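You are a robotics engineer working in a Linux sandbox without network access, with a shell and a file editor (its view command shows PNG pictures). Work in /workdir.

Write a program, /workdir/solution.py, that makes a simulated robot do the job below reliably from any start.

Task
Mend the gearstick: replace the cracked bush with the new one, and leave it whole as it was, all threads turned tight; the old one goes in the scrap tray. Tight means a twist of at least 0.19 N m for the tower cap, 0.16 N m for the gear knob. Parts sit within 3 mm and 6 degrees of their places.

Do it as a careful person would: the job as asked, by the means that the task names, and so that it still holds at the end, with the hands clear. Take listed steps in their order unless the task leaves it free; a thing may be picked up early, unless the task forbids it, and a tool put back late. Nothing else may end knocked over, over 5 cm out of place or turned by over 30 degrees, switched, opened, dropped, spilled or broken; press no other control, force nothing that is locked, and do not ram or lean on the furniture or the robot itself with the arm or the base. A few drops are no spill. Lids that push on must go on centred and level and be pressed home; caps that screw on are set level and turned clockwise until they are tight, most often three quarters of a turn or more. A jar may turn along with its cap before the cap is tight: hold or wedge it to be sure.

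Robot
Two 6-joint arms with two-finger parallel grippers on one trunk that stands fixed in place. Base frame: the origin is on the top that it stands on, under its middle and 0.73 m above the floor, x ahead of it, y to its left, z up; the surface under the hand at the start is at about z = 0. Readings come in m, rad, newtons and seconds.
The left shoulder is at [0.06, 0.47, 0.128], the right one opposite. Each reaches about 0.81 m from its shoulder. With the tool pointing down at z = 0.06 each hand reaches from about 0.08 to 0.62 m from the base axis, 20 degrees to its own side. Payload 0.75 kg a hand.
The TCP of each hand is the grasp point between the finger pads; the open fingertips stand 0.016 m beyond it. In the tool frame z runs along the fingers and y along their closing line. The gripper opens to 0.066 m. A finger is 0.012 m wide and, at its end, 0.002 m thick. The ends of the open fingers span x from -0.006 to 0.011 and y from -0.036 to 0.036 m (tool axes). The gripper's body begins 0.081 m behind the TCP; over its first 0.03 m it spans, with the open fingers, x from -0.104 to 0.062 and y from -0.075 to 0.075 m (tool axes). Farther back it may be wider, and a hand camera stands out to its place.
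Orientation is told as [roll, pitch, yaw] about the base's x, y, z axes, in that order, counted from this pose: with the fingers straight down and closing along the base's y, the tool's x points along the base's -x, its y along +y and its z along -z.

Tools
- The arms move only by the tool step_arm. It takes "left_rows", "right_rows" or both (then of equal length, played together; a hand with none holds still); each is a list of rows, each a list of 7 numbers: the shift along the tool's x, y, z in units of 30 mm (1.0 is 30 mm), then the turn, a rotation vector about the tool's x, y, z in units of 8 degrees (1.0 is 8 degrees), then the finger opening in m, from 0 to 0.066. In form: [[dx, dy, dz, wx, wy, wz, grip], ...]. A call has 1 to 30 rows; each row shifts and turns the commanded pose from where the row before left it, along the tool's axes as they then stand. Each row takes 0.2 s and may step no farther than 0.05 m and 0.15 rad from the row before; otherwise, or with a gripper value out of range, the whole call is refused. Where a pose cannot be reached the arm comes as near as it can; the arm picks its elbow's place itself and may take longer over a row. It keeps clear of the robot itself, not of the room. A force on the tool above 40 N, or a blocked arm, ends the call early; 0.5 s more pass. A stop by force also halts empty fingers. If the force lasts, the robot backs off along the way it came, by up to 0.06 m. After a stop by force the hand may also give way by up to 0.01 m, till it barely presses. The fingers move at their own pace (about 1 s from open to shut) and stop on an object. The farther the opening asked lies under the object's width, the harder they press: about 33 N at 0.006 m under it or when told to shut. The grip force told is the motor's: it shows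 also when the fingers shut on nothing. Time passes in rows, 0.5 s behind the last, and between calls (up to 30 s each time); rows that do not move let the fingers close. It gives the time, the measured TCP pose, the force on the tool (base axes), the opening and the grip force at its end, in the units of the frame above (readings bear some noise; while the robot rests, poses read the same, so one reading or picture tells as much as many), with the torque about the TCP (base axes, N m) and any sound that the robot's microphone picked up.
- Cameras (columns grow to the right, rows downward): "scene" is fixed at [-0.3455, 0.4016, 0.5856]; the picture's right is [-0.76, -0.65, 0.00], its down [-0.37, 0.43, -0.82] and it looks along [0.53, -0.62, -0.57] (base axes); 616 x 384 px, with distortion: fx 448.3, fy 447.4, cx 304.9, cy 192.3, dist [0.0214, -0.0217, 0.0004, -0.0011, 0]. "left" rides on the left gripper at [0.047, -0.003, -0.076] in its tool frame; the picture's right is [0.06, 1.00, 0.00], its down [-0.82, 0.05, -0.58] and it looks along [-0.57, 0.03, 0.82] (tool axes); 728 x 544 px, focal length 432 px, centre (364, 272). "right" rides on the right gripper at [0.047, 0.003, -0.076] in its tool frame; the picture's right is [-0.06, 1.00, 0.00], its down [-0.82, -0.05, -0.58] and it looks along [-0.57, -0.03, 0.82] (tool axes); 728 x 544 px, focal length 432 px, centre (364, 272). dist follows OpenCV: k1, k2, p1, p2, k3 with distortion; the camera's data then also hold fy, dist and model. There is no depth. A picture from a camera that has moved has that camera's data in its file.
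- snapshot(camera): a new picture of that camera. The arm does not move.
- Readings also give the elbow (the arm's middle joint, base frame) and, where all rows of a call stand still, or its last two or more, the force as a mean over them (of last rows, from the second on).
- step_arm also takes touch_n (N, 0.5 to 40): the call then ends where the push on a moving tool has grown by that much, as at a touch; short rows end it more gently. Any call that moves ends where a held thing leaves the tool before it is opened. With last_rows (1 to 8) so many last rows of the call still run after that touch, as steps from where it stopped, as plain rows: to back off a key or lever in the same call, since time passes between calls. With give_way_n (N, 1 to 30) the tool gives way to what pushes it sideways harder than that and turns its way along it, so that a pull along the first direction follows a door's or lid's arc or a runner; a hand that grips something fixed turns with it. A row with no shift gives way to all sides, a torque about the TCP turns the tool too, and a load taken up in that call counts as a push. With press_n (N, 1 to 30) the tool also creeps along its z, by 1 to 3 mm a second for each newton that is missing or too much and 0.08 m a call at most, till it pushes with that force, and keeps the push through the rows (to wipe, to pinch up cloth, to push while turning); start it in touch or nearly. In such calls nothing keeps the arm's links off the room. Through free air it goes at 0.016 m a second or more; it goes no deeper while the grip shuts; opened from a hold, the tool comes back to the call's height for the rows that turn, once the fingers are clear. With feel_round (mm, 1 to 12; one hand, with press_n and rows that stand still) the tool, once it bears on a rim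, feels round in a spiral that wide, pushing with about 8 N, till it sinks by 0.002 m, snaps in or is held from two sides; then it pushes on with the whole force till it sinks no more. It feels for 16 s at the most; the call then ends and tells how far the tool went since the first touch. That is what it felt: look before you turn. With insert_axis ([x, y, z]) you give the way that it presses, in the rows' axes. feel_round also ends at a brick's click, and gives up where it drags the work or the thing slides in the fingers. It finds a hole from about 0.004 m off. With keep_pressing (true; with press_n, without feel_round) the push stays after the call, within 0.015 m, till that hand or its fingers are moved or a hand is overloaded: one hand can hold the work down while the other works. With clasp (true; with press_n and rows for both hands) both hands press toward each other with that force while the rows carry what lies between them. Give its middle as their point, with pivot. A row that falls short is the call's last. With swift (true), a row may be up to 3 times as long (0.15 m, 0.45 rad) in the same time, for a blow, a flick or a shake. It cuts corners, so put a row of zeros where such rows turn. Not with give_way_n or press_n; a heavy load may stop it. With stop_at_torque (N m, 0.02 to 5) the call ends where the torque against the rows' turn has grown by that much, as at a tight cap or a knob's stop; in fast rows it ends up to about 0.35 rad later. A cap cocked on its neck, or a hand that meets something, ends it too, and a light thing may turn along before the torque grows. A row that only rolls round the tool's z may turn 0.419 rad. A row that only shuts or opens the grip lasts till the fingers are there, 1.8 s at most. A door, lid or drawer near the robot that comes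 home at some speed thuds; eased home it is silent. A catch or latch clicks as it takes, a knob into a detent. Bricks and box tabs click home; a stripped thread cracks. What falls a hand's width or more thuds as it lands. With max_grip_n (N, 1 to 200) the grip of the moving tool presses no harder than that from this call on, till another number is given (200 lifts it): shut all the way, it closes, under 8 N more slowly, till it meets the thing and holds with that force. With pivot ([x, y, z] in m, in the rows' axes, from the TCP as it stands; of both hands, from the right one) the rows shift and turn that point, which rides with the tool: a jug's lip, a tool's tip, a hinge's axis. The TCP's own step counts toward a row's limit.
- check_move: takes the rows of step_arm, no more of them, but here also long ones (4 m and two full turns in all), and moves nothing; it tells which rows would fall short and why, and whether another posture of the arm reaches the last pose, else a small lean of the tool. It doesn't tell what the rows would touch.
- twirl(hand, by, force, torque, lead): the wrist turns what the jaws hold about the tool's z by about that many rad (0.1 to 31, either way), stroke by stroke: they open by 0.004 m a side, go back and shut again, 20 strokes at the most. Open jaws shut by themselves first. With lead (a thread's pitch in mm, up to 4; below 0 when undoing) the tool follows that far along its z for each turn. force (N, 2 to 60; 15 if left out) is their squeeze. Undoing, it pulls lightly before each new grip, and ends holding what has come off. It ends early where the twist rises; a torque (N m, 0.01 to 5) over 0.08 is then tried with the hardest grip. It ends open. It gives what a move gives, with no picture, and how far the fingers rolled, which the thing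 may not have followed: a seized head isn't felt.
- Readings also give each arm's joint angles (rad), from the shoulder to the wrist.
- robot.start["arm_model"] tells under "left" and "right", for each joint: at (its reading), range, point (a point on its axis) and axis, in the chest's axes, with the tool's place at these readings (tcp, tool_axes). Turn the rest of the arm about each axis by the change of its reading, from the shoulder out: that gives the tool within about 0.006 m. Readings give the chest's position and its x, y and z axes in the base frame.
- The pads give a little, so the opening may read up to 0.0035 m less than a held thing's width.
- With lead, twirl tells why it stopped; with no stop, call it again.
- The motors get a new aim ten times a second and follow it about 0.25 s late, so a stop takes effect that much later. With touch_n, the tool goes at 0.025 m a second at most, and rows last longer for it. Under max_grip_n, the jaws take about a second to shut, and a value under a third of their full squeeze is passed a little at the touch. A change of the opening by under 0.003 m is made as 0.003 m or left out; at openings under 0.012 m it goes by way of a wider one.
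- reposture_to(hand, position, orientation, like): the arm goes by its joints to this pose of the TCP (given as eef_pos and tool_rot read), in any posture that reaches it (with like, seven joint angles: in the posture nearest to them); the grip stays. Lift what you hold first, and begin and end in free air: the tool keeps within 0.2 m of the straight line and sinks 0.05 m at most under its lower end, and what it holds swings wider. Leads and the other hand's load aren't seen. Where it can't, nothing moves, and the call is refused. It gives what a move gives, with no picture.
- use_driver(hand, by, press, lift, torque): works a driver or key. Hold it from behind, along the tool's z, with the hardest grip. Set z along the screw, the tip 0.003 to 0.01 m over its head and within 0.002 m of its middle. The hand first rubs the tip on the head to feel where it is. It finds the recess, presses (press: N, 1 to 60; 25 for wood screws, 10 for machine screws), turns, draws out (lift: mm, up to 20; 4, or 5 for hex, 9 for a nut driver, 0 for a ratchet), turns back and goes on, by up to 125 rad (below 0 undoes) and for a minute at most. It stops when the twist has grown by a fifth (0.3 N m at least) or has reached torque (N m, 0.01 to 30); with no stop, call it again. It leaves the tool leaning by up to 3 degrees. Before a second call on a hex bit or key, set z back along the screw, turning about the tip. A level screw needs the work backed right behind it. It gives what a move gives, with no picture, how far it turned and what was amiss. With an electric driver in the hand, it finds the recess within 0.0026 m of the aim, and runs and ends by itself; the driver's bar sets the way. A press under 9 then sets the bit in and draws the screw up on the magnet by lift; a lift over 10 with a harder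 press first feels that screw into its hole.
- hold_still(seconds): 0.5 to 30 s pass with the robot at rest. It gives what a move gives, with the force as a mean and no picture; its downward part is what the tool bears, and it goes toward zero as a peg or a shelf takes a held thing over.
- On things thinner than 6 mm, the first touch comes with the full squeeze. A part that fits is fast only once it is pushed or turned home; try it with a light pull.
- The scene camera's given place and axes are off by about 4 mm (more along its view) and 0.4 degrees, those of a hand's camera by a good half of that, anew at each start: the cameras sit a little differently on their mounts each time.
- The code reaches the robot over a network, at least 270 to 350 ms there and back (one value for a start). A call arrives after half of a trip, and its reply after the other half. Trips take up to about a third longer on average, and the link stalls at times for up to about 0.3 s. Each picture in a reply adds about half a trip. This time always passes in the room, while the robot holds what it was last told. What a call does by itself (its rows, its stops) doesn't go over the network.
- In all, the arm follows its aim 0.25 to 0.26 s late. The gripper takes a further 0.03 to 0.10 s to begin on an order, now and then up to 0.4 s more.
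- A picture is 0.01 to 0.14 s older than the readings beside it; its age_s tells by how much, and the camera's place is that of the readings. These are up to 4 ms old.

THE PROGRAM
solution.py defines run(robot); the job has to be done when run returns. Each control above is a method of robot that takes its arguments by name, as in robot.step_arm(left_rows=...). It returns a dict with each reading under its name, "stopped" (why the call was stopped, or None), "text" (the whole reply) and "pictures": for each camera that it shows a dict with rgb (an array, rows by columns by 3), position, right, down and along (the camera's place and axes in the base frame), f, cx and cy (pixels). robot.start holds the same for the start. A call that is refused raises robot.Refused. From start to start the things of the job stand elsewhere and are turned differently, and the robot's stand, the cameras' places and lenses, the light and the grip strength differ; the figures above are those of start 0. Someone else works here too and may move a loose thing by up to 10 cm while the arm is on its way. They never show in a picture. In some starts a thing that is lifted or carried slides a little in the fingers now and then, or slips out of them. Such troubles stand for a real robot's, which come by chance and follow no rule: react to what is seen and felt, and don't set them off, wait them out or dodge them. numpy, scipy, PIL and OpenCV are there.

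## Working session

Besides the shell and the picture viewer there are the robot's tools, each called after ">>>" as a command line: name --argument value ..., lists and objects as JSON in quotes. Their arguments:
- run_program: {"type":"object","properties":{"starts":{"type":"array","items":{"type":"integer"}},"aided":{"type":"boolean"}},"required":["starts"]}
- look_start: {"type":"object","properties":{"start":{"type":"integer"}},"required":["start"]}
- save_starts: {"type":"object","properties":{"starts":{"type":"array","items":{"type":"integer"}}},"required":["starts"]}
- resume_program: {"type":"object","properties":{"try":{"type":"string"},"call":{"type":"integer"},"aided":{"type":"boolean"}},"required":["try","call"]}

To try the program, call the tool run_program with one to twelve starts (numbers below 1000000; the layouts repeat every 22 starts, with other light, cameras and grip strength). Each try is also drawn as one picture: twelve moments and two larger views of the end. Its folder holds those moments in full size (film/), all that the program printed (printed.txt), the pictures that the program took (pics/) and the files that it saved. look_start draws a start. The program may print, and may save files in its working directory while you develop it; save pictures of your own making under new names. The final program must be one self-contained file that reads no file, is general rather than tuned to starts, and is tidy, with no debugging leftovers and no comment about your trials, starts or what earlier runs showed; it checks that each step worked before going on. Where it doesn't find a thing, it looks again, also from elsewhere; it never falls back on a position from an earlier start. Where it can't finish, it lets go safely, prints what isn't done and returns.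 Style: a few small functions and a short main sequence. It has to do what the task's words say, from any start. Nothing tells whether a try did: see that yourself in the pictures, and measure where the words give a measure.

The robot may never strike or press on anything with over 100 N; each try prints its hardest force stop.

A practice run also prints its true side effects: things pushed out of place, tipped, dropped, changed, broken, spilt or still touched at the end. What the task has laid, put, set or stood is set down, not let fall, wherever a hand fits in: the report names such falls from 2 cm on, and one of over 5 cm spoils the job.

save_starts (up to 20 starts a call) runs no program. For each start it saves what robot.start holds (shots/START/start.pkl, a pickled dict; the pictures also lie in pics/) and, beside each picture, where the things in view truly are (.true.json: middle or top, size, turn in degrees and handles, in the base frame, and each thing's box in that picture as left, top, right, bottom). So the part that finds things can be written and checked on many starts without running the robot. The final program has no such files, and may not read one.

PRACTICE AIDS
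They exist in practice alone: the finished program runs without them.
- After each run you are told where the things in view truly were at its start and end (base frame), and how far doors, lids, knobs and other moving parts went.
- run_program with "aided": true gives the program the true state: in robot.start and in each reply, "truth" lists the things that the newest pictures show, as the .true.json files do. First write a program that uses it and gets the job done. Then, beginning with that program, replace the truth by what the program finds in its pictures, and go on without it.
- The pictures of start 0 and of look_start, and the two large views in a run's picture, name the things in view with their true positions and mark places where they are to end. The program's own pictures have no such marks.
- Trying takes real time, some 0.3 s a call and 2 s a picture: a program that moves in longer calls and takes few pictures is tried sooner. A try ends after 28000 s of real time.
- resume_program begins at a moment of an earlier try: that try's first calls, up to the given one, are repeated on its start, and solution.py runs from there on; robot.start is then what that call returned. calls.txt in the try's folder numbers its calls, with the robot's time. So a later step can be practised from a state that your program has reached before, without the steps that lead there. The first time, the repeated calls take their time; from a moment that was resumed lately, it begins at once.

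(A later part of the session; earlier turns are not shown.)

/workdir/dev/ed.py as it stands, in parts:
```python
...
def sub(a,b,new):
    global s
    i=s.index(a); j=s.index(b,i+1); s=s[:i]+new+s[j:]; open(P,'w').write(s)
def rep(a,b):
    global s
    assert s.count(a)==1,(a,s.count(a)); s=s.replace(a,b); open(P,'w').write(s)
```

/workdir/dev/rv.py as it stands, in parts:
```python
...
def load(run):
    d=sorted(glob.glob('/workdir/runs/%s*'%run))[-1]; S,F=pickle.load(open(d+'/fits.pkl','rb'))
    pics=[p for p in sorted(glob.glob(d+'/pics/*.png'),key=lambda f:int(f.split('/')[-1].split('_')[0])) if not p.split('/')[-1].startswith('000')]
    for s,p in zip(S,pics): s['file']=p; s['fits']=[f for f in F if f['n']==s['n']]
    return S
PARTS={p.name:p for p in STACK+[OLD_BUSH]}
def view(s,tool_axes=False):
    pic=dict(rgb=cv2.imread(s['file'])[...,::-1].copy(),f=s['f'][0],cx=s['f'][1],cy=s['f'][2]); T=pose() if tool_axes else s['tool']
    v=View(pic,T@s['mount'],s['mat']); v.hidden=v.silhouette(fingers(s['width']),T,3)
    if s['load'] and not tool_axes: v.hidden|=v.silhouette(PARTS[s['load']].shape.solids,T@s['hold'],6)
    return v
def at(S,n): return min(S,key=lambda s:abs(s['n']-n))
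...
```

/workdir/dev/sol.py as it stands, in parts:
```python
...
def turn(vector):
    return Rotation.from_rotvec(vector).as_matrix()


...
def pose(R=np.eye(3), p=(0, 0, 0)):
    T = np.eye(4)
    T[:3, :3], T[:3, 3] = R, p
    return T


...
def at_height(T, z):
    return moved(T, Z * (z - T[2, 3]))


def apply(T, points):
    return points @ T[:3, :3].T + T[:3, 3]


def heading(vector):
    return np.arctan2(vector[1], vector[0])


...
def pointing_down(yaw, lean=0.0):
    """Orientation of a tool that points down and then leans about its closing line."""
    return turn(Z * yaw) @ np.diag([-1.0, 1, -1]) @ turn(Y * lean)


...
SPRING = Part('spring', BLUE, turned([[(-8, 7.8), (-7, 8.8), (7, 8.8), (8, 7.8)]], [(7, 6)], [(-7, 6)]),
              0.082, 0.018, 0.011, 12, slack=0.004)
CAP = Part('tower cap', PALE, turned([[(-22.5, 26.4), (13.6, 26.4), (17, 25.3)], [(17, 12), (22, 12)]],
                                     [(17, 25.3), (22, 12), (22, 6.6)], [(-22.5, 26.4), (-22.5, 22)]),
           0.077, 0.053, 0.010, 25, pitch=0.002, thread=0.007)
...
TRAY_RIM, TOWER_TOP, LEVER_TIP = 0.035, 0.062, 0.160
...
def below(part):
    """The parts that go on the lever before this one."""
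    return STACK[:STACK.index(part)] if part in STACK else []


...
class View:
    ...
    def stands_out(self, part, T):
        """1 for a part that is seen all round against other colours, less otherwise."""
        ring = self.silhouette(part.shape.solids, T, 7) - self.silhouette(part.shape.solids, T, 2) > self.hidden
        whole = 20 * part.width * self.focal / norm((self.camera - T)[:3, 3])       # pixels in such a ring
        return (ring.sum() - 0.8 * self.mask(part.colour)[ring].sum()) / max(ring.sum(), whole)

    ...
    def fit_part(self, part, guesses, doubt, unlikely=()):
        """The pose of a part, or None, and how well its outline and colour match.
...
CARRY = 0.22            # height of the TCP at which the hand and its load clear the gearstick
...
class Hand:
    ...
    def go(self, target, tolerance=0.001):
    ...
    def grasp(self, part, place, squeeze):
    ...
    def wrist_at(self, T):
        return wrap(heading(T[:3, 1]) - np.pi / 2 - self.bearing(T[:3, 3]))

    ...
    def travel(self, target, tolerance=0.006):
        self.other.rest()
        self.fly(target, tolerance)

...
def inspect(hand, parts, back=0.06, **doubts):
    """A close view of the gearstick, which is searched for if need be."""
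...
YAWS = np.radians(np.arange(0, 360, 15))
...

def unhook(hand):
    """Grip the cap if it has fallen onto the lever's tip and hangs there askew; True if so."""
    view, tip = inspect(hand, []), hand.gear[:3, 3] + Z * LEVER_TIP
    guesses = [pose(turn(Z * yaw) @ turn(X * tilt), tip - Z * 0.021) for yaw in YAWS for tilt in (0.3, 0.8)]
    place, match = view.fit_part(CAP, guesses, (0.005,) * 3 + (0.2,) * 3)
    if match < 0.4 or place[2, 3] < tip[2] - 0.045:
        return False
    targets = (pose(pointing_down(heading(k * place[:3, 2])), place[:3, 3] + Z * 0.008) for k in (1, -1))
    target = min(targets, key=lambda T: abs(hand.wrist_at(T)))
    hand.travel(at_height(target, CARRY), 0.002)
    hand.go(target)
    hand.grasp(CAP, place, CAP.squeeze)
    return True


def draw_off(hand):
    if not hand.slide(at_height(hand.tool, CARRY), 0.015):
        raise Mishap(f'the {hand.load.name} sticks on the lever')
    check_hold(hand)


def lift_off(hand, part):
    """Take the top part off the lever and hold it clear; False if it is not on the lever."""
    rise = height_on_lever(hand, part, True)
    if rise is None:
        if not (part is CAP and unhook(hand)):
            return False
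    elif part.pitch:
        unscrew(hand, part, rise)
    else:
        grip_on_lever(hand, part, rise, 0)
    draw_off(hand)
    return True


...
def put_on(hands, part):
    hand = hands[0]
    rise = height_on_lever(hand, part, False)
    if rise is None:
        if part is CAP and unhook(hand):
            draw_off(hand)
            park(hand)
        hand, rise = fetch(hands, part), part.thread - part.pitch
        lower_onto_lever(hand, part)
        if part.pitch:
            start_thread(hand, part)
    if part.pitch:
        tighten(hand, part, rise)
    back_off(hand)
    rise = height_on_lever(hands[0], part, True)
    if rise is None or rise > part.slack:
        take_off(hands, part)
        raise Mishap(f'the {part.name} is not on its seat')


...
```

View /workdir/pics/m.png

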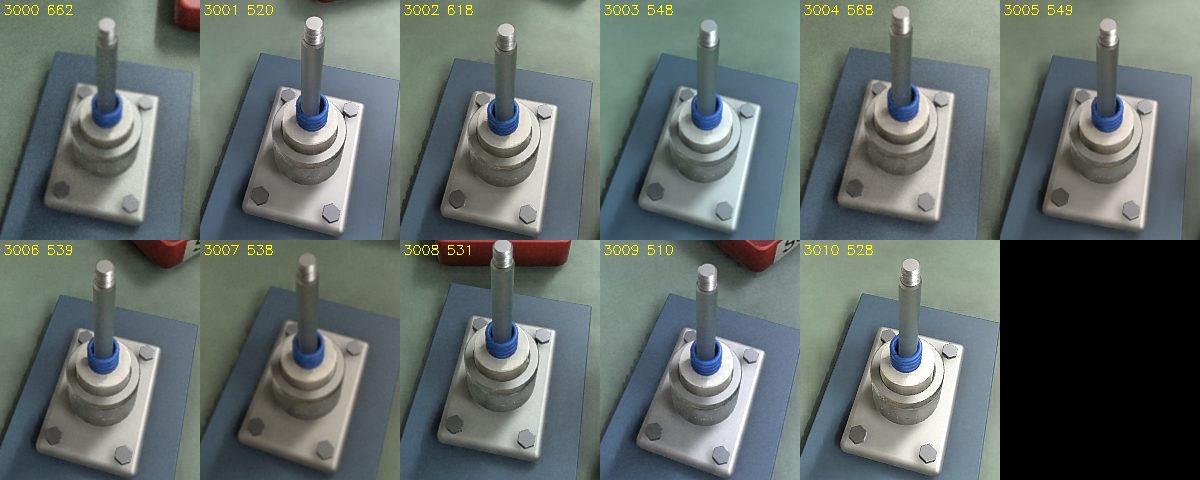

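>>> run_program --starts '[3011,3012,3013,3014,3015,3016,3017,3018,3019,3020,3021]'

```text
start 3011: the program ran to its end; ended at 1626 s after 1120 calls; force stops 0; side effects: none; picture: runs/069_start3011/film.png
truly, at the start (base frame, m): gearstick middle [0.13, -0.015, 0.031], turned -90.0 degrees; new bush middle [0.019, 0.123, 0.016], turned 79.0 degrees; lever gaiter middle [0.13, -0.015, 0.113], turned -90.0 degrees; tower cap middle [0.13, -0.015, 0.077], turned -90.0 degrees; gear knob middle [0.13, -0.015, 0.169], turned -90.0 degrees; scrap tray top [0.026, -0.211, 0.004], turned 88.0 degrees; red plug middle [0.459, 0.47, 0.007], turned 90.0 degrees; green plug middle [0.459, 0.49, 0.007], turned 90.0 degrees; red plug middle [0.459, 0.43, 0.007], turned 90.0 degrees; green plug middle [0.459, 0.53, 0.007], turned 90.0 degrees; white plug middle [0.459, 0.55, 0.007], turned 90.0 degrees; red test lead middle [0.303, 0.45, 0.003]; green test lead middle [0.303, 0.51, 0.003]; white plug middle [0.459, 0.59, 0.007], turned 90.0 degrees; white test lead middle [0.303, 0.57, 0.003]; yellow test lead middle [0.303, -0.48, 0.003]
truly, at the end (base frame, m): gearstick middle [0.128, -0.011, 0.031], turned -91.0 degrees; gear lever rod middle [0.128, -0.011, 0.093], turned -93.0 degrees; lever gaiter middle [0.129, -0.011, 0.113], turned -95.0 degrees; tower cap middle [0.128, -0.011, 0.077], turned 17.0 degrees; gear knob middle [0.128, -0.011, 0.169], turned 34.0 degrees; cracked bush middle [0.027, -0.19, 0.014], turned -80.0 degrees; scrap tray top [0.026, -0.211, 0.004], turned 88.0 degrees; red test lead middle [0.303, 0.45, 0.003]; yellow test lead middle [0.303, -0.48, 0.003]; green test lead middle [0.303, 0.51, 0.003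]; red plug middle [0.459, 0.43, 0.007], turned 90.0 degrees; red plug middle [0.459, 0.47, 0.007], turned 90.0 degrees; yellow plug middle [0.459, -0.46, 0.007], turned 90.0 degrees; blue test lead middle [0.303, -0.54, 0.003]; green plug middle [0.459, 0.49, 0.007], turned 90.0 degrees; spare parts board middle [0.096, 0.238, 0.005], turned -81.0 degrees
Trouble (take off the gear knob): stopped in row 10 (left hand): the held thing left the tool; the commanded pose is now the measured one
Trouble (put on the gear knob): the gear knob is not as it was seen
The gearstick is mended.

start 3012: the program ran to its end; ended at 1730 s after 1343 calls; force stops 0; side effects: none; picture: runs/069_start3012/film.png
truly, at the start (base frame, m): gearstick middle [0.13, -0.015, 0.031], turned -90.0 degrees; gear lever rod middle [0.13, -0.015, 0.093], turned -90.0 degrees; new bush middle [0.114, 0.227, 0.019], turned 158.0 degrees; lever gaiter middle [0.13, -0.015, 0.113], turned -90.0 degrees; tower cap middle [0.13, -0.015, 0.077], turned -90.0 degrees; gear knob middle [0.13, -0.015, 0.169], turned -90.0 degrees; scrap tray top [0.099, -0.231, 0.004], turned 62.0 degrees; gearstick leaflet middle [0.487, -0.057, 0.133], turned -71.0 degrees; yellow test lead middle [0.303, -0.48, 0.003]; yellow plug middle [0.459, -0.46, 0.007], turned 90.0 degrees; yellow plug middle [0.459, -0.5, 0.007], turned 90.0 degrees; blue plug middle [0.459, -0.52, 0.007], turned 90.0 degrees; blue test lead middle [0.303, -0.54, 0.003]; blue plug middle [0.459, -0.56, 0.007], turned 90.0 degrees; scrap tray middle [0.099, -0.231, 0.018], turned -118.0 degrees; spare parts board middle [0.069, 0.244, 0.005], turned -93.0 degrees
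truly, at the end (base frame, m): gearstick middle [0.132, -0.008, 0.031], turned -88.0 degrees; gear lever rod middle [0.132, -0.008, 0.093], turned -90.0 degrees; lever gaiter middle [0.132, -0.009, 0.113], turned -86.0 degrees; tower cap middle [0.132, -0.008, 0.077], turned 138.0 degrees; gear knob middle [0.132, -0.008, 0.169], turned -23.0 degrees; cracked bush middle [0.11, -0.213, 0.014], turned -93.0 degrees; scrap tray top [0.099, -0.231, 0.004], turned 62.0 degrees; red test lead middle [0.303, 0.45, 0.003]; yellow test lead middle [0.303, -0.48, 0.003]; green test lead middle [0.303, 0.51, 0.003]; red plug middle [0.459, 0.43, 0.007], turned 90.0 degrees; scrap tray middle [0.099, -0.231, 0.018], turned -118.0 degrees; yellow plug middle [0.459, -0.46, 0.007], turned 90.0 degrees; red plug middle [0.459, 0.47, 0.007], turned 90.0 degrees; blue test lead middle [0.303, -0.54, 0.003]; green plug middle [0.459, 0.49, 0.007], turned 90.0 degrees
Trouble (put on the gear knob): stopped in row 5 (left hand): the held thing left the tool; the commanded pose is now the measured one
Trouble (put on the gear knob): the left hand has no room
Trouble (put on the gear knob): the left hand has no room
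Trouble (put on the gear knob): stopped in row 7 (left hand): the held thing left the tool; the commanded pose is now the measured one
The gearstick is mended.

start 3013: the program ran to its end; ended at 1452 s after 979 calls; force stops 0; side effects: none; picture: runs/069_start3013/film.png
truly, at the start (base frame, m): gearstick middle [0.18, 0.035, 0.031], turned -90.0 degrees; gear lever rod middle [0.18, 0.035, 0.093], turned -90.0 degrees; new bush middle [0.177, 0.195, 0.019], turned -112.0 degrees; lever gaiter middle [0.18, 0.035, 0.113], turned -90.0 degrees; tower cap middle [0.18, 0.035, 0.077], turned -90.0 degrees; gear knob middle [0.18, 0.035, 0.169], turned -90.0 degrees; scrap tray top [0.198, -0.151, 0.004], turned 80.0 degrees; gearstick leaflet middle [0.528, -0.04, 0.133], turned -92.0 degrees; scrap tray middle [0.198, -0.151, 0.018], turned -100.0 degrees; spare parts board middle [0.128, 0.261, 0.005], turned -87.0 degrees; yellow test lead middle [0.353, -0.43, 0.003]; yellow plug middle [0.509, -0.41, 0.007], turned 90.0 degrees; blue test lead middle [0.353, -0.49, 0.003]; yellow plug middle [0.509, -0.45, 0.007], turned 90.0 degrees
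truly, at the end (base frame, m): gearstick middle [0.179, 0.036, 0.031], turned -91.0 degrees; gear lever rod middle [0.179, 0.036, 0.093], turned -93.0 degrees; lever gaiter middle [0.179, 0.037, 0.113], turned -88.0 degrees; tower cap middle [0.179, 0.036, 0.077], turned 136.0 degrees; gear knob middle [0.179, 0.036, 0.169], turned -9.0 degrees; cracked bush middle [0.199, -0.141, 0.014], turned -107.0 degrees; scrap tray top [0.198, -0.151, 0.004], turned 80.0 degrees; yellow test lead middle [0.353, -0.43, 0.003]; blue test lead middle [0.353, -0.49, 0.003]; spare parts board middle [0.128, 0.261, 0.005], turned -87.0 degrees; scrap tray middle [0.198, -0.151, 0.018], turned -100.0 degrees; yellow plug middle [0.509, -0.41, 0.007], turned 90.0 degrees; yellow plug middle [0.509, -0.45, 0.007], turned 90.0 degrees; blue plug middle [0.509, -0.47, 0.007], turned 90.0 degrees; blue plug middle [0.509, -0.51, 0.007], turned 90.0 degrees; gearstick leaflet middle [0.528, -0.04, 0.133], turned -92.0 degrees
Trouble (take off the gaiter): stopped in row 2 (left hand): the held thing left the tool; the commanded pose is now the measured one
Trouble (put on the spring): the spring is not as it was seen
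The gearstick is mended.

start 3014: the program ran to its end; ended at 1314 s after 942 calls; force stops 0; side effects: none; picture: runs/069_start3014/film.png
truly, at the start (base frame, m): gearstick middle [0.18, -0.015, 0.031], turned -90.0 degrees; gear lever rod middle [0.18, -0.015, 0.093], turned -90.0 degrees; new bush middle [0.116, 0.21, 0.019], turned -60.0 degrees; lever gaiter middle [0.18, -0.015, 0.113], turned -90.0 degrees; tower cap middle [0.18, -0.015, 0.077], turned -90.0 degrees; gear knob middle [0.18, -0.015, 0.169], turned -90.0 degrees; scrap tray top [0.156, -0.307, 0.004], turned 64.0 degrees; yellow test lead middle [0.353, -0.48, 0.003]; blue test lead middle [0.353, -0.54, 0.003]; yellow plug middle [0.509, -0.46, 0.007], turned 90.0 degrees; yellow plug middle [0.509, -0.5, 0.007], turned 90.0 degrees; blue plug middle [0.509, -0.52, 0.007], turned 90.0 degrees; blue plug middle [0.509, -0.56, 0.007], turned 90.0 degrees; gearstick leaflet middle [0.549, -0.11, 0.133], turned -78.0 degrees; scrap tray middle [0.156, -0.307, 0.018], turned -116.0 degrees; spare parts board middle [0.176, 0.254, 0.005], turned -69.0 degrees
truly, at the end (base frame, m): gearstick middle [0.181, -0.009, 0.031], turned -87.0 degrees; gear lever rod middle [0.181, -0.009, 0.093], turned -89.0 degrees; lever gaiter middle [0.181, -0.009, 0.113], turned -86.0 degrees; tower cap middle [0.181, -0.009, 0.077], turned 137.0 degrees; gear knob middle [0.181, -0.009, 0.169], turned 24.0 degrees; cracked bush middle [0.164, -0.289, 0.014], turned -103.0 degrees; scrap tray top [0.156, -0.307, 0.004], turned 64.0 degrees; scrap tray middle [0.156, -0.307, 0.018], turned -116.0 degrees; spare parts board middle [0.176, 0.254, 0.005], turned -69.0 degrees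; red test lead middle [0.353, 0.45, 0.003]; yellow test lead middle [0.353, -0.48, 0.003]; green test lead middle [0.353, 0.51, 0.003]; blue test lead middle [0.353, -0.54, 0.003]; red plug middle [0.509, 0.43, 0.007], turned 90.0 degrees; yellow plug middle [0.509, -0.46, 0.007], turned 90.0 degrees; white test lead middle [0.353, 0.57, 0.003]
The gearstick is mended.

start 3015: the program ran to its end; ended at 1347 s after 947 calls; force stops 0; side effects: none; picture: runs/069_start3015/film.png
truly, at the start (base frame, m): gearstick middle [0.18, 0.035, 0.031], turned -90.0 degrees; new bush middle [0.17, 0.272, 0.019], turned 97.0 degrees; lever gaiter middle [0.18, 0.035, 0.113], turned -90.0 degrees; tower cap middle [0.18, 0.035, 0.077], turned -90.0 degrees; gear knob middle [0.18, 0.035, 0.169], turned -90.0 degrees; scrap tray top [0.192, -0.195, 0.004], turned 119.0 degrees; gearstick leaflet middle [0.519, 0.127, 0.133], turned -75.0 degrees; scrap tray middle [0.192, -0.195, 0.018], turned -61.0 degrees; spare parts board middle [0.138, 0.259, 0.005], turned -69.0 degrees; yellow test lead middle [0.353, -0.43, 0.003]; yellow plug middle [0.509, -0.41, 0.007], turned 90.0 degrees; blue test lead middle [0.353, -0.49, 0.003]; yellow plug middle [0.509, -0.45, 0.007], turned 90.0 degrees; blue plug middle [0.509, -0.47, 0.007], turned 90.0 degrees
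truly, at the end (base frame, m): gearstick middle [0.18, 0.036, 0.031], turned -90.0 degrees; gear lever rod middle [0.18, 0.036, 0.093], turned -90.0 degrees; lever gaiter middle [0.18, 0.036, 0.113], turned -90.0 degrees; tower cap middle [0.18, 0.036, 0.077], turned 116.0 degrees; gear knob middle [0.18, 0.036, 0.169], turned 25.0 degrees; cracked bush middle [0.178, -0.185, 0.014], turned -106.0 degrees; scrap tray top [0.192, -0.195, 0.004], turned 119.0 degrees; yellow test lead middle [0.353, -0.43, 0.003]; spare parts board middle [0.138, 0.259, 0.005], turned -69.0 degrees; scrap tray middle [0.192, -0.195, 0.018], turned -61.0 degrees; blue test lead middle [0.353, -0.49, 0.003]; red test lead middle [0.353, 0.5, 0.003]; yellow plug middle [0.509, -0.41, 0.007], turned 90.0 degrees; yellow plug middle [0.509, -0.45, 0.007], turned 90.0 degrees; gearstick leaflet middle [0.519, 0.127, 0.133], turned -75.0 degrees; blue plug middle [0.509, -0.47, 0.007], turned 90.0 degrees
The gearstick is mended.

start 3016: the program ran to its end; ended at 1422 s after 1015 calls; force stops 0; side effects: none; picture: runs/069_start3016/film.png
truly, at the start (base frame, m): gearstick middle [0.18, -0.015, 0.031], turned -90.0 degrees; new bush middle [0.217, 0.126, 0.016], turned 93.0 degrees; lever gaiter middle [0.18, -0.015, 0.113], turned -90.0 degrees; tower cap middle [0.18, -0.015, 0.077], turned -90.0 degrees; gear knob middle [0.18, -0.015, 0.169], turned -90.0 degrees; scrap tray top [0.106, -0.28, 0.004], turned 99.0 degrees; yellow test lead middle [0.353, -0.48, 0.003]; blue test lead middle [0.353, -0.54, 0.003]; yellow plug middle [0.509, -0.46, 0.007], turned 90.0 degrees; yellow plug middle [0.509, -0.5, 0.007], turned 90.0 degrees; blue plug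 middle [0.509, -0.52, 0.007], turned 90.0 degrees; blue plug middle [0.509, -0.56, 0.007], turned 90.0 degrees; gearstick leaflet middle [0.529, -0.07, 0.133], turned -73.0 degrees; spare parts board middle [0.129, 0.208, 0.005], turned -68.0 degrees; scrap tray middle [0.106, -0.28, 0.018], turned -81.0 degrees
truly, at the end (base frame, m): gearstick middle [0.182, -0.009, 0.031], turned -87.0 degrees; gear lever rod middle [0.182, -0.009, 0.093], turned -90.0 degrees; lever gaiter middle [0.182, -0.009, 0.113], turned -89.0 degrees; tower cap middle [0.182, -0.009, 0.077], turned 132.0 degrees; gear knob middle [0.182, -0.009, 0.169], turned 25.0 degrees; cracked bush middle [0.107, -0.259, 0.014], turned -87.0 degrees; scrap tray top [0.106, -0.28, 0.004], turned 99.0 degrees; red test lead middle [0.353, 0.45, 0.003]; yellow test lead middle [0.353, -0.48, 0.003]; scrap tray middle [0.106, -0.28, 0.018], turned -81.0 degrees; green test lead middle [0.353, 0.51, 0.003]; spare parts board middle [0.129, 0.208, 0.005], turned -68.0 degrees; blue test lead middle [0.353, -0.54, 0.003]; red plug middle [0.509, 0.43, 0.007], turned 90.0 degrees; yellow plug middle [0.509, -0.46, 0.007], turned 90.0 degrees; white test lead middle [0.353, 0.57, 0.003]
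Trouble (put on the new bush): the new bush has slid in the fingers
The gearstick is mended.

start 3017: the program ran to its end; ended at 1464 s after 1016 calls; force stops 0; side effects: none; picture: runs/069_start3017/film.png
truly, at the start (base frame, m): gearstick middle [0.13, 0.035, 0.031], turned -90.0 degrees; gear lever rod middle [0.13, 0.035, 0.093], turned -90.0 degrees; new bush middle [0.018, 0.206, 0.019], turned -70.0 degrees; lever gaiter middle [0.13, 0.035, 0.113], turned -90.0 degrees; tower cap middle [0.13, 0.035, 0.077], turned -90.0 degrees; gear knob middle [0.13, 0.035, 0.169], turned -90.0 degrees; scrap tray top [0.028, -0.192, 0.004], turned 77.0 degrees; gearstick leaflet middle [0.485, 0.107, 0.133], turned -74.0 degrees; spare parts board middle [0.114, 0.256, 0.005], turned -89.0 degrees; scrap tray middle [0.028, -0.192, 0.018], turned -103.0 degrees; yellow test lead middle [0.303, -0.43, 0.003]; yellow plug middle [0.459, -0.41, 0.007], turned 90.0 degrees; yellow plug middle [0.459, -0.45, 0.007], turned 90.0 degrees; red plug middle [0.459, 0.48, 0.007], turned 90.0 degrees; blue test lead middle [0.303, -0.49, 0.003]; blue plug middle [0.459, -0.47, 0.007], turned 90.0 degrees
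truly, at the end (base frame, m): gearstick middle [0.129, 0.038, 0.031], turned -90.0 degrees; gear lever rod middle [0.129, 0.037, 0.093], turned -92.0 degrees; lever gaiter middle [0.129, 0.038, 0.113], turned -116.0 degrees; tower cap middle [0.129, 0.038, 0.077], turned 134.0 degrees; gear knob middle [0.129, 0.037, 0.169], turned 25.0 degrees; cracked bush middle [0.035, -0.178, 0.014], turned -81.0 degrees; scrap tray top [0.028, -0.192, 0.004], turned 77.0 degrees; yellow test lead middle [0.303, -0.43, 0.003]; blue test lead middle [0.303, -0.49, 0.003]; yellow plug middle [0.459, -0.41, 0.007], turned 90.0 degrees; spare parts board middle [0.114, 0.256, 0.005], turned -89.0 degrees; yellow plug middle [0.459, -0.45, 0.007], turned 90.0 degrees; blue plug middle [0.459, -0.47, 0.007], turned 90.0 degrees; gearstick leaflet middle [0.485, 0.107, 0.133], turned -74.0 degrees; blue plug middle [0.459, -0.51, 0.007], turned 90.0 degrees; scrap tray middle [0.028, -0.192, 0.018], turned -103.0 degrees
Trouble (put on the spring): the spring has slid in the fingers
The gearstick is mended.

start 3018: the program ran to its end; ended at 2116 s after 1207 calls; force stops 0; side effects: none; picture: runs/069_start3018/film.png
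truly, at the start (base frame, m): gearstick middle [0.18, 0.035, 0.031], turned -90.0 degrees; new bush middle [0.107, 0.165, 0.015], turned -35.0 degrees; lever gaiter middle [0.18, 0.035, 0.113], turned -90.0 degrees; tower cap middle [0.18, 0.035, 0.077], turned -90.0 degrees; gear knob middle [0.18, 0.035, 0.169], turned -90.0 degrees; scrap tray top [0.146, -0.264, 0.004], turned 95.0 degrees; gearstick leaflet middle [0.565, -0.017, 0.133], turned -107.0 degrees; spare parts board middle [0.199, 0.273, 0.005], turned -77.0 degrees; scrap tray middle [0.146, -0.264, 0.018], turned -85.0 degrees; yellow test lead middle [0.353, -0.43, 0.003]; yellow plug middle [0.509, -0.41, 0.007], turned 90.0 degrees; blue test lead middle [0.353, -0.49, 0.003]; yellow plug middle [0.509, -0.45, 0.007], turned 90.0 degrees
truly, at the end (base frame, m): gearstick middle [0.18, 0.038, 0.031], turned -89.0 degrees; gear lever rod middle [0.18, 0.038, 0.093], turned -88.0 degrees; lever gaiter middle [0.194, 0.036, 0.156], turned -93.0 degrees; tower cap middle [0.18, 0.038, 0.077], turned 141.0 degrees; gear knob middle [0.294, 0.08, 0.019], turned -113.0 degrees; cracked bush middle [0.149, -0.237, 0.014], turned -90.0 degrees; scrap tray top [0.146, -0.264, 0.004], turned 95.0 degrees; spare parts board middle [0.199, 0.272, 0.005], turned -77.0 degrees; yellow test lead middle [0.353, -0.43, 0.003]; scrap tray middle [0.146, -0.264, 0.018], turned -85.0 degrees; blue test lead middle [0.353, -0.49, 0.003]; red test lead middle [0.353, 0.5, 0.003]; yellow plug middle [0.509, -0.41, 0.007], turned 90.0 degrees; yellow plug middle [0.509, -0.45, 0.007], turned 90.0 degrees; green test lead middle [0.353, 0.56, 0.003]; blue plug middle [0.509, -0.47, 0.007], turned 90.0 degrees
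Trouble (take off the gear knob): stopped in row 7 (left hand): the held thing left the tool; the commanded pose is now the measured one
Trouble (put on the tower cap): stopped in row 3 (left hand): the held thing left the tool; the commanded pose is now the measured one
Trouble (put on the gaiter): stopped in row 2 (left hand): the held thing left the tool; the commanded pose is now the measured one
Trouble (put on the gaiter): the gaiter is not to be seen
Trouble (put on the gaiter): the gaiter is not to be seen
Trouble (put on the gaiter): the gaiter is not to be seen
Trouble (put on the gaiter): the gaiter is not to be seen
Trouble (put on the gaiter): the gaiter is not to be seen
Trouble (put on the gaiter): the gaiter is not to be seen
Trouble (put on the gaiter): the gaiter is not to be seen
Not done: put on the gaiter, put on the gear knob

start 3019: the program ran to its end; ended at 1353 s after 930 calls; force stops 0; side effects: none; picture: runs/069_start3019/film.png
truly, at the start (base frame, m): gearstick middle [0.18, 0.035, 0.031], turned -90.0 degrees; new bush middle [0.047, 0.193, 0.01], turned -48.0 degrees; lever gaiter middle [0.18, 0.035, 0.113], turned -90.0 degrees; tower cap middle [0.18, 0.035, 0.077], turned -90.0 degrees; gear knob middle [0.18, 0.035, 0.169], turned -90.0 degrees; scrap tray top [0.14, -0.181, 0.004], turned 105.0 degrees; gearstick leaflet middle [0.542, -0.066, 0.133], turned -88.0 degrees; scrap tray middle [0.14, -0.181, 0.018], turned -75.0 degrees; spare parts board middle [0.187, 0.26, 0.005], turned -116.0 degrees; yellow test lead middle [0.353, -0.43, 0.003]; yellow plug middle [0.509, -0.41, 0.007], turned 90.0 degrees; blue test lead middle [0.353, -0.49, 0.003]
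truly, at the end (base frame, m): gearstick middle [0.179, 0.041, 0.031], turned -89.0 degrees; gear lever rod middle [0.179, 0.041, 0.093], turned -91.0 degrees; lever gaiter middle [0.178, 0.042, 0.113], turned -89.0 degrees; tower cap middle [0.179, 0.041, 0.077], turned -1.0 degrees; gear knob middle [0.179, 0.041, 0.169], turned -46.0 degrees; cracked bush middle [0.139, -0.172, 0.014], turned -91.0 degrees; scrap tray top [0.14, -0.181, 0.004], turned 105.0 degrees; spare parts board middle [0.187, 0.26, 0.005], turned -116.0 degrees; yellow test lead middle [0.353, -0.43, 0.003]; blue test lead middle [0.353, -0.49, 0.003]; scrap tray middle [0.14, -0.181, 0.018], turned -75.0 degrees; yellow plug middle [0.509, -0.41, 0.007], turned 90.0 degrees; yellow plug middle [0.509, -0.45, 0.007], turned 90.0 degrees; blue plug middle [0.509, -0.47, 0.007], turned 90.0 degrees; blue plug middle [0.509, -0.51, 0.007], turned 90.0 degrees; gearstick leaflet middle [0.542, -0.066, 0.133], turned -88.0 degrees
The gearstick is mended.

start 3020: the program ran to its end; ended at 1446 s after 1041 calls; force stops 0; side effects: none; picture: runs/069_start3020/film.png
truly, at the start (base frame, m): gearstick middle [0.18, -0.015, 0.031], turned -90.0 degrees; gear lever rod middle [0.18, -0.015, 0.093], turned -90.0 degrees; new bush middle [0.064, 0.175, 0.016], turned -88.0 degrees; lever gaiter middle [0.18, -0.015, 0.113], turned -90.0 degrees; tower cap middle [0.18, -0.015, 0.077], turned -90.0 degrees; gear knob middle [0.18, -0.015, 0.169], turned -90.0 degrees; scrap tray top [0.199, -0.296, 0.004], turned 71.0 degrees; gearstick leaflet middle [0.527, -0.027, 0.133], turned -85.0 degrees; scrap tray middle [0.199, -0.296, 0.018], turned -109.0 degrees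; spare parts board middle [0.14, 0.268, 0.005], turned -66.0 degrees; yellow test lead middle [0.353, -0.48, 0.003]; blue test lead middle [0.353, -0.54, 0.003]; yellow plug middle [0.509, -0.46, 0.007], turned 90.0 degrees; yellow plug middle [0.509, -0.5, 0.007], turned 90.0 degrees
truly, at the end (base frame, m): gearstick middle [0.178, -0.006, 0.031], turned -90.0 degrees; gear lever rod middle [0.178, -0.006, 0.093], turned -92.0 degrees; lever gaiter middle [0.178, -0.006, 0.113], turned -93.0 degrees; tower cap middle [0.178, -0.006, 0.077], turned 133.0 degrees; gear knob middle [0.178, -0.006, 0.169], turned 106.0 degrees; cracked bush middle [0.217, -0.272, 0.014], turned -115.0 degrees; scrap tray top [0.199, -0.296, 0.004], turned 71.0 degrees; scrap tray middle [0.199, -0.296, 0.018], turned -109.0 degrees; red test lead middle [0.353, 0.45, 0.003]; spare parts board middle [0.141, 0.268, 0.005], turned -66.0 degrees; yellow test lead middle [0.353, -0.48, 0.003]; green test lead middle [0.353, 0.51, 0.003]; blue test lead middle [0.353, -0.54, 0.003]; red plug middle [0.509, 0.43, 0.007], turned 90.0 degrees; white test lead middle [0.353, 0.57, 0.003]; red plug middle [0.509, 0.47, 0.007], turned 90.0 degrees
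Trouble (put on the tower cap): the tower cap has slid in the fingers
The gearstick is mended.

start 3021: the program ran to its end; ended at 1332 s after 924 calls; force stops 0; side effects: none; picture: runs/069_start3021/film.png
truly, at the start (base frame, m): gearstick middle [0.18, -0.015, 0.031], turned -90.0 degrees; new bush middle [0.185, 0.155, 0.019], turned 116.0 degrees; lever gaiter middle [0.18, -0.015, 0.113], turned -90.0 degrees; tower cap middle [0.18, -0.015, 0.077], turned -90.0 degrees; gear knob middle [0.18, -0.015, 0.169], turned -90.0 degrees; scrap tray top [0.097, -0.251, 0.004], turned 107.0 degrees; gearstick leaflet middle [0.538, 0.079, 0.133], turned -104.0 degrees; spare parts board middle [0.162, 0.219, 0.005], turned -109.0 degrees; scrap tray middle [0.097, -0.251, 0.018], turned -73.0 degrees; yellow test lead middle [0.353, -0.48, 0.003]; blue test lead middle [0.353, -0.54, 0.003]; yellow plug middle [0.509, -0.46, 0.007], turned 90.0 degrees; yellow plug middle [0.509, -0.5, 0.007], turned 90.0 degrees; blue plug middle [0.509, -0.52, 0.007], turned 90.0 degrees
truly, at the end (base frame, m): gearstick middle [0.179, -0.012, 0.031], turned -90.0 degrees; gear lever rod middle [0.179, -0.012, 0.093], turned -92.0 degrees; lever gaiter middle [0.179, -0.012, 0.113], turned -90.0 degrees; tower cap middle [0.179, -0.012, 0.077], turned 142.0 degrees; gear knob middle [0.179, -0.012, 0.169], turned 26.0 degrees; cracked bush middle [0.093, -0.225, 0.014], turned -89.0 degrees; scrap tray top [0.097, -0.251, 0.004], turned 107.0 degrees; red test lead middle [0.353, 0.45, 0.003]; spare parts board middle [0.162, 0.219, 0.005], turned -109.0 degrees; yellow test lead middle [0.353, -0.48, 0.003]; green test lead middle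 [0.353, 0.51, 0.003]; scrap tray middle [0.097, -0.251, 0.018], turned -73.0 degrees; blue test lead middle [0.353, -0.54, 0.003]; red plug middle [0.509, 0.43, 0.007], turned 90.0 degrees; yellow plug middle [0.509, -0.46, 0.007], turned 90.0 degrees; white test lead middle [0.353, 0.57, 0.003]
Trouble (put on the gear knob): the gear knob is not as it was seen
The gearstick is mended.
```

```bash
cd /workdir; grep -n hold_still runs/069_start3018/calls.txt runs/069_start3012/calls.txt; ls runs/069_start3018/pics | grep png | sort -n | awk -F_ '$1>780 && $1<900' | tr '\n' ' '; echo; ls runs/069_start3012/pics | grep png | sort -n | awk -F_ '$1>760' | tr '\n' ' '
```

```text
runs/069_start3018/calls.txt:110:110 187.7 s hold_still
runs/069_start3018/calls.txt:479:479 731.5 s hold_still
runs/069_start3018/calls.txt:659:659 980.6 s hold_still
runs/069_start3012/calls.txt:692:692 1017.2 s hold_still
runs/069_start3012/calls.txt:941:941 1162.2 s hold_still
782_right.png 785_right.png 789_right.png 791_right.png 794_right.png 796_right.png 798_right.png 802_left.png 804_left.png 807_left.png 810_left.png 812_left.png 815_left.png 817_left.png 819_left.png 824_right.png 827_right.png 830_right.png 832_right.png 835_right.png 837_right.png 839_right.png 843_left.png 846_left.png 849_left.png 852_left.png 855_left.png 857_left.png 859_left.png 863_right.png 866_right.png 869_right.png 871_right.png 874_right.png 876_right.png 878_right.png 882_left.png 884_left.png 888_left.png 891_left.png 893_left.png 896_left.png 898_left.png 
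861_left.png 864_left.png 966_left.png 969_left.png 985_left.png 991_left.png 1000_left.png 1009_left.png 1012_left.png 1015_left.png 1018_left.png 1027_right.png 1035_right.png 1043_right.png 1047_right.png 1071_left.png 1074_left.png 1077_left.png 1079_left.png 1082_left.png 1084_left.png 1086_left.png 1090_right.png 1095_right.png 1100_right.png 1112_right.png 1138_left.png 1148_right.png 1155_right.png 1164_right.png 1169_right.png 1170_right.png 1410_left.png 
```

>>> save_starts --starts '[3018,3012]'

```text
shots/3018: start.pkl, pics/000_scene.true.json, pics/000_right.true.json, pics/000_left.true.json
shots/3012: start.pkl, pics/000_scene.true.json, pics/000_right.true.json, pics/000_left.true.json
```

```bash
cd /workdir; ls runs/069_start3018/pics | grep png | sort -n | awk -F_ '$1>670 && $1<770' | tr '\n' ' '; sed -n '648,672p' runs/069_start3018/calls.txt | awk '{printf "%s:%s:%s ",$1,$2,substr($4,1,4)}'
```

```text
689_left.png 690_left.png 692_left.png 697_left.png 700_left.png 711_left.png 721_left.png 723_left.png 726_left.png 729_left.png 732_left.png 735_left.png 737_left.png 739_left.png 743_right.png 746_right.png 749_right.png 751_right.png 754_right.png 756_right.png 758_right.png 763_left.png 766_left.png 769_left.png 648:961.2:step 649:962.5:step 650:963.7:step 651:967.1:step 652:968.2:step 653:969.6:step 654:970.0:snap 655:973.4:step 656:975.2:step 657:977.1:step 658:978.8:step 659:980.6:hold 660:982.1:step 661:983.3:step 662:985.0:step 663:986.6:step 664:986.9:snap 665:990.1:step 666:990.4:snap 667:993.7:step 668:996.5:step 669:996.9:snap 670:1001.3:step 671:1005.5:step 672:1005.9:snap 
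```

```bash
cd /workdir; dev/M 069_start3018 3 0.5 711 721 723 726 729 743
```

```text
(no output)
```

View /workdir/pics/m.png

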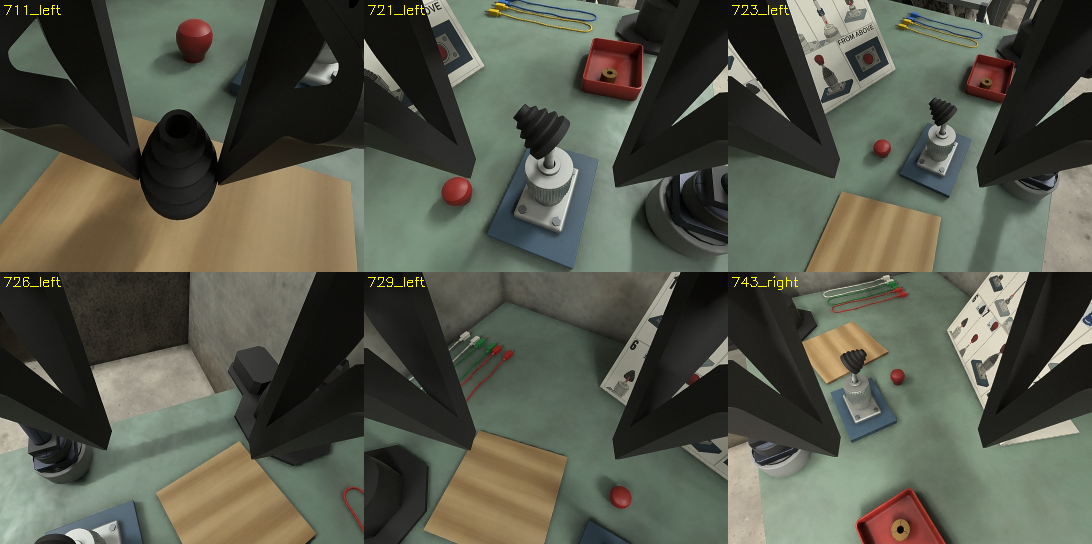

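```bash
cd /workdir; cat dev/rv.py; cat dev/ed.py; grep -l "unhook" runs/*/log.txt | wc -l; for f in $(grep -l "unhook" runs/*/log.txt); do awk -v f=$f '/unhook/{u=NR} /grasp/{if(u&&NR-u<4)print f": "$0}' $f; done | cut -c1-150 | head; nproc
```

```text
import sys,pickle,glob,json; sys.path.insert(0,'/workdir/dev')
from sol import *
np.set_printoptions(precision=2,suppress=True,linewidth=200)
def load(run):
    d=sorted(glob.glob('/workdir/runs/%s*'%run))[-1]; S,F=pickle.load(open(d+'/fits.pkl','rb'))
    pics=[p for p in sorted(glob.glob(d+'/pics/*.png'),key=lambda f:int(f.split('/')[-1].split('_')[0])) if not p.split('/')[-1].startswith('000')]
    for s,p in zip(S,pics): s['file']=p; s['fits']=[f for f in F if f['n']==s['n']]
    return S
PARTS={p.name:p for p in STACK+[OLD_BUSH]}
def view(s,tool_axes=False):
    pic=dict(rgb=cv2.imread(s['file'])[...,::-1].copy(),f=s['f'][0],cx=s['f'][1],cy=s['f'][2]); T=pose() if tool_axes else s['tool']
    v=View(pic,T@s['mount'],s['mat']); v.hidden=v.silhouette(fingers(s['width']),T,3)
    if s['load'] and not tool_axes: v.hidden|=v.silhouette(PARTS[s['load']].shape.solids,T@s['hold'],6)
    return v
def at(S,n): return min(S,key=lambda s:abs(s['n']-n))
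def true(s,name):
    for t in s['truth'] or []:
        if name in t['name'] and 'centre' in t and 'leaflet' not in t['name']: return t
P='/workdir/dev/sol.py'
s=open(P).read()
def sub(a,b,new):
    global s
    i=s.index(a); j=s.index(b,i+1); s=s[:i]+new+s[j:]; open(P,'w').write(s)
def rep(a,b):
    global s
    assert s.count(a)==1,(a,s.count(a)); s=s.replace(a,b); open(P,'w').write(s)
95
runs/042_start24/log.txt:  259   429    grasp l p[183.1 1.1 144.8] w51.7 Fz-1 Mz-0.05 q7 -0.33
2
```

```bash
cd /workdir; cat > dev/t_hang.py <<'E'
from rv import *
import re,time
from multiprocessing import Pool
def hang(v,part,gear):
    tip=gear[:3,3]+Z*LEVER_TIP
    guesses=[pose(turn(Z*yaw)@turn(X*tilt),tip-Z*0.021)@pose(p=Z*up) for yaw,tilt,up in product(YAWS[::2],(0.3,0.8),(0,0.01,0.02))]
    T,m=v.fit_part(part,guesses,(0.005,)*3+(0.2,)*3)
    return (T,m,v.stands_out(part,T),tip) if T is not None else (None,0,0,tip)
def one(d):
    run=d.split('/')[-1]; S=load(run); out=[]
    for l in open(d+'/log.txt'):
        m=re.match(r'\s*(\d+)\s+\d+\s+height_on_lever (.*?) (None|-?[\d.]+) sc',l)
        if not m: continue
        s=at(S,int(m[1])); part=PARTS[m[2]]
        if not s['fits']: continue
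        if m[3]!='None' and not (part is SPRING and not any(o[1]=='cracked bush' for o in out)): continue
        if m[3]!='None': continue
        v=view(s); f=s['fits'][0]; v.camera=f['camera']; t=time.time()
        T,match,so,tip=hang(v,part,f['T'])
        out.append((run,part.name,s['n'],round(match,2),round(so,2),None if T is None else np.round((T[:3,3]-tip)*1e3),None if T is None else round(np.degrees(np.arccos(T[2,2]))),round(time.time()-t,1)))
    return out
if __name__=='__main__':
    ds=[d for r in sys.argv[1:] for d in sorted(glob.glob('/workdir/runs/%s*'%r))]
    n=0
    with Pool(2) as p:
        for out in p.imap(one,ds):
            for o in out:
                n+=1
                if o[3]>0.15: print(*o,flush=True)
    print(n,'views',o[-1],'s')
E
cd dev; time OMP_NUM_THREADS=1 PYTHONPATH=.:$PYTHONPATH python t_hang.py 042_start24 067 060 065
```

```text
042_start24 tower cap 253 0.82 0.89 [ -0.   6. -23.] 45 3.6
067_start2018 gear knob 720 0.17 0.65 [ -2.  -1. -13.] 50 1.0
067_start2019 gear knob 678 0.18 0.7 [  0. -12.  -6.] 55 0.9
065_start2009 cracked bush 52 0.4 0.69 [-7. 19. -5.] 44 0.8
065_start2009 cracked bush 211 0.38 0.73 [-7. 18. -6.] 47 0.8
139 views 0.8 s
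real	1m21.838s
user	2m27.037s
sys	0m0.420s
```

```bash
cd /workdir/dev; PYTHONPATH=.:$PYTHONPATH python - <<'E'
from ed import *
sub("def unhook(hand):","def draw_off(hand):",'''def unhook(hand, part):
    """Grip a part that has fallen onto the lever's tip and hangs there; True if there is one."""
    view, tip = inspect(hand, below(part)), hand.gear[:3, 3] + Z * LEVER_TIP
    guesses = [pose(turn(Z * yaw) @ turn(X * tilt), tip - Z * 0.021) @ pose(p=Z * up)
               for yaw, tilt, up in product(YAWS[::2], (0.3, 0.8), (0, 0.01, 0.02))]
    place, match = view.fit_part(part, guesses, (0.005,) * 3 + (0.2,) * 3)
    if place is None or match * view.stands_out(part, place) < 0.4:
        return False
    middle = apply(place, Z * part.bulk)
    if norm((middle - tip)[:2]) > part.width / 2 or middle[2] < tip[2] - 0.045:
        return False
    targets = (pose(pointing_down(heading(k * place[:3, 2])), middle + Z * 0.008) for k in (1, -1))
    target = min(targets, key=lambda T: abs(hand.wrist_at(T)))
    hand.travel(at_height(target, CARRY), 0.002)
    hand.go(target)
    hand.grasp(part, place, part.squeeze)
    return True


''')
rep("        if not (part is CAP and unhook(hand)):\n","        if not unhook(hand, part):\n")
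rep("        if part is CAP and unhook(hand):\n","        if unhook(hand, part):\n")
E
cd ..; dev/mkres 3018 10 "[NEW_BUSH,SPRING,CAP]"; dev/M 069_start3012 4 0.42 864 966 969 985 991 1000 1009 1012 1015 1018 1027 1035 1043 1047 1071 1074
```

```text
(no output)
```

>>> resume_program --try "069_start3018" --call 663

```text
start 3018: the program ran to its end; ended at 1519 s after 397 calls; force stops 0; side effects: none; picture: runs/071_start3018/film.png
truly, at the start (base frame, m): gearstick middle [0.18, 0.035, 0.031], turned -90.0 degrees; new bush middle [0.107, 0.165, 0.015], turned -35.0 degrees; lever gaiter middle [0.18, 0.035, 0.113], turned -90.0 degrees; tower cap middle [0.18, 0.035, 0.077], turned -90.0 degrees; gear knob middle [0.18, 0.035, 0.169], turned -90.0 degrees; scrap tray top [0.146, -0.264, 0.004], turned 95.0 degrees; gearstick leaflet middle [0.565, -0.017, 0.133], turned -107.0 degrees; spare parts board middle [0.199, 0.273, 0.005], turned -77.0 degrees; scrap tray middle [0.146, -0.264, 0.018], turned -85.0 degrees; yellow test lead middle [0.353, -0.43, 0.003]; yellow plug middle [0.509, -0.41, 0.007], turned 90.0 degrees; blue test lead middle [0.353, -0.49, 0.003]; yellow plug middle [0.509, -0.45, 0.007], turned 90.0 degrees
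truly, at the end (base frame, m): gearstick middle [0.18, 0.038, 0.031], turned -89.0 degrees; gear lever rod middle [0.18, 0.038, 0.093], turned -91.0 degrees; lever gaiter middle [0.18, 0.038, 0.113], turned -50.0 degrees; tower cap middle [0.18, 0.038, 0.077], turned 141.0 degrees; gear knob middle [0.18, 0.038, 0.169], turned -141.0 degrees; cracked bush middle [0.149, -0.237, 0.014], turned -90.0 degrees; scrap tray top [0.146, -0.264, 0.004], turned 95.0 degrees; spare parts board middle [0.2, 0.272, 0.005], turned -77.0 degrees; yellow test lead middle [0.353, -0.43, 0.003]; scrap tray middle [0.146, -0.264, 0.018], turned -85.0 degrees; blue test lead middle [0.353, -0.49, 0.003]; yellow plug middle [0.509, -0.41, 0.007], turned 90.0 degrees; yellow plug middle [0.509, -0.45, 0.007], turned 90.0 degrees; blue plug middle [0.509, -0.47, 0.007], turned 90.0 degrees; blue plug middle [0.509, -0.51, 0.007], turned 90.0 degrees; gearstick leaflet middle [0.565, -0.017, 0.133], turned -107.0 degrees
The gearstick is mended.
```

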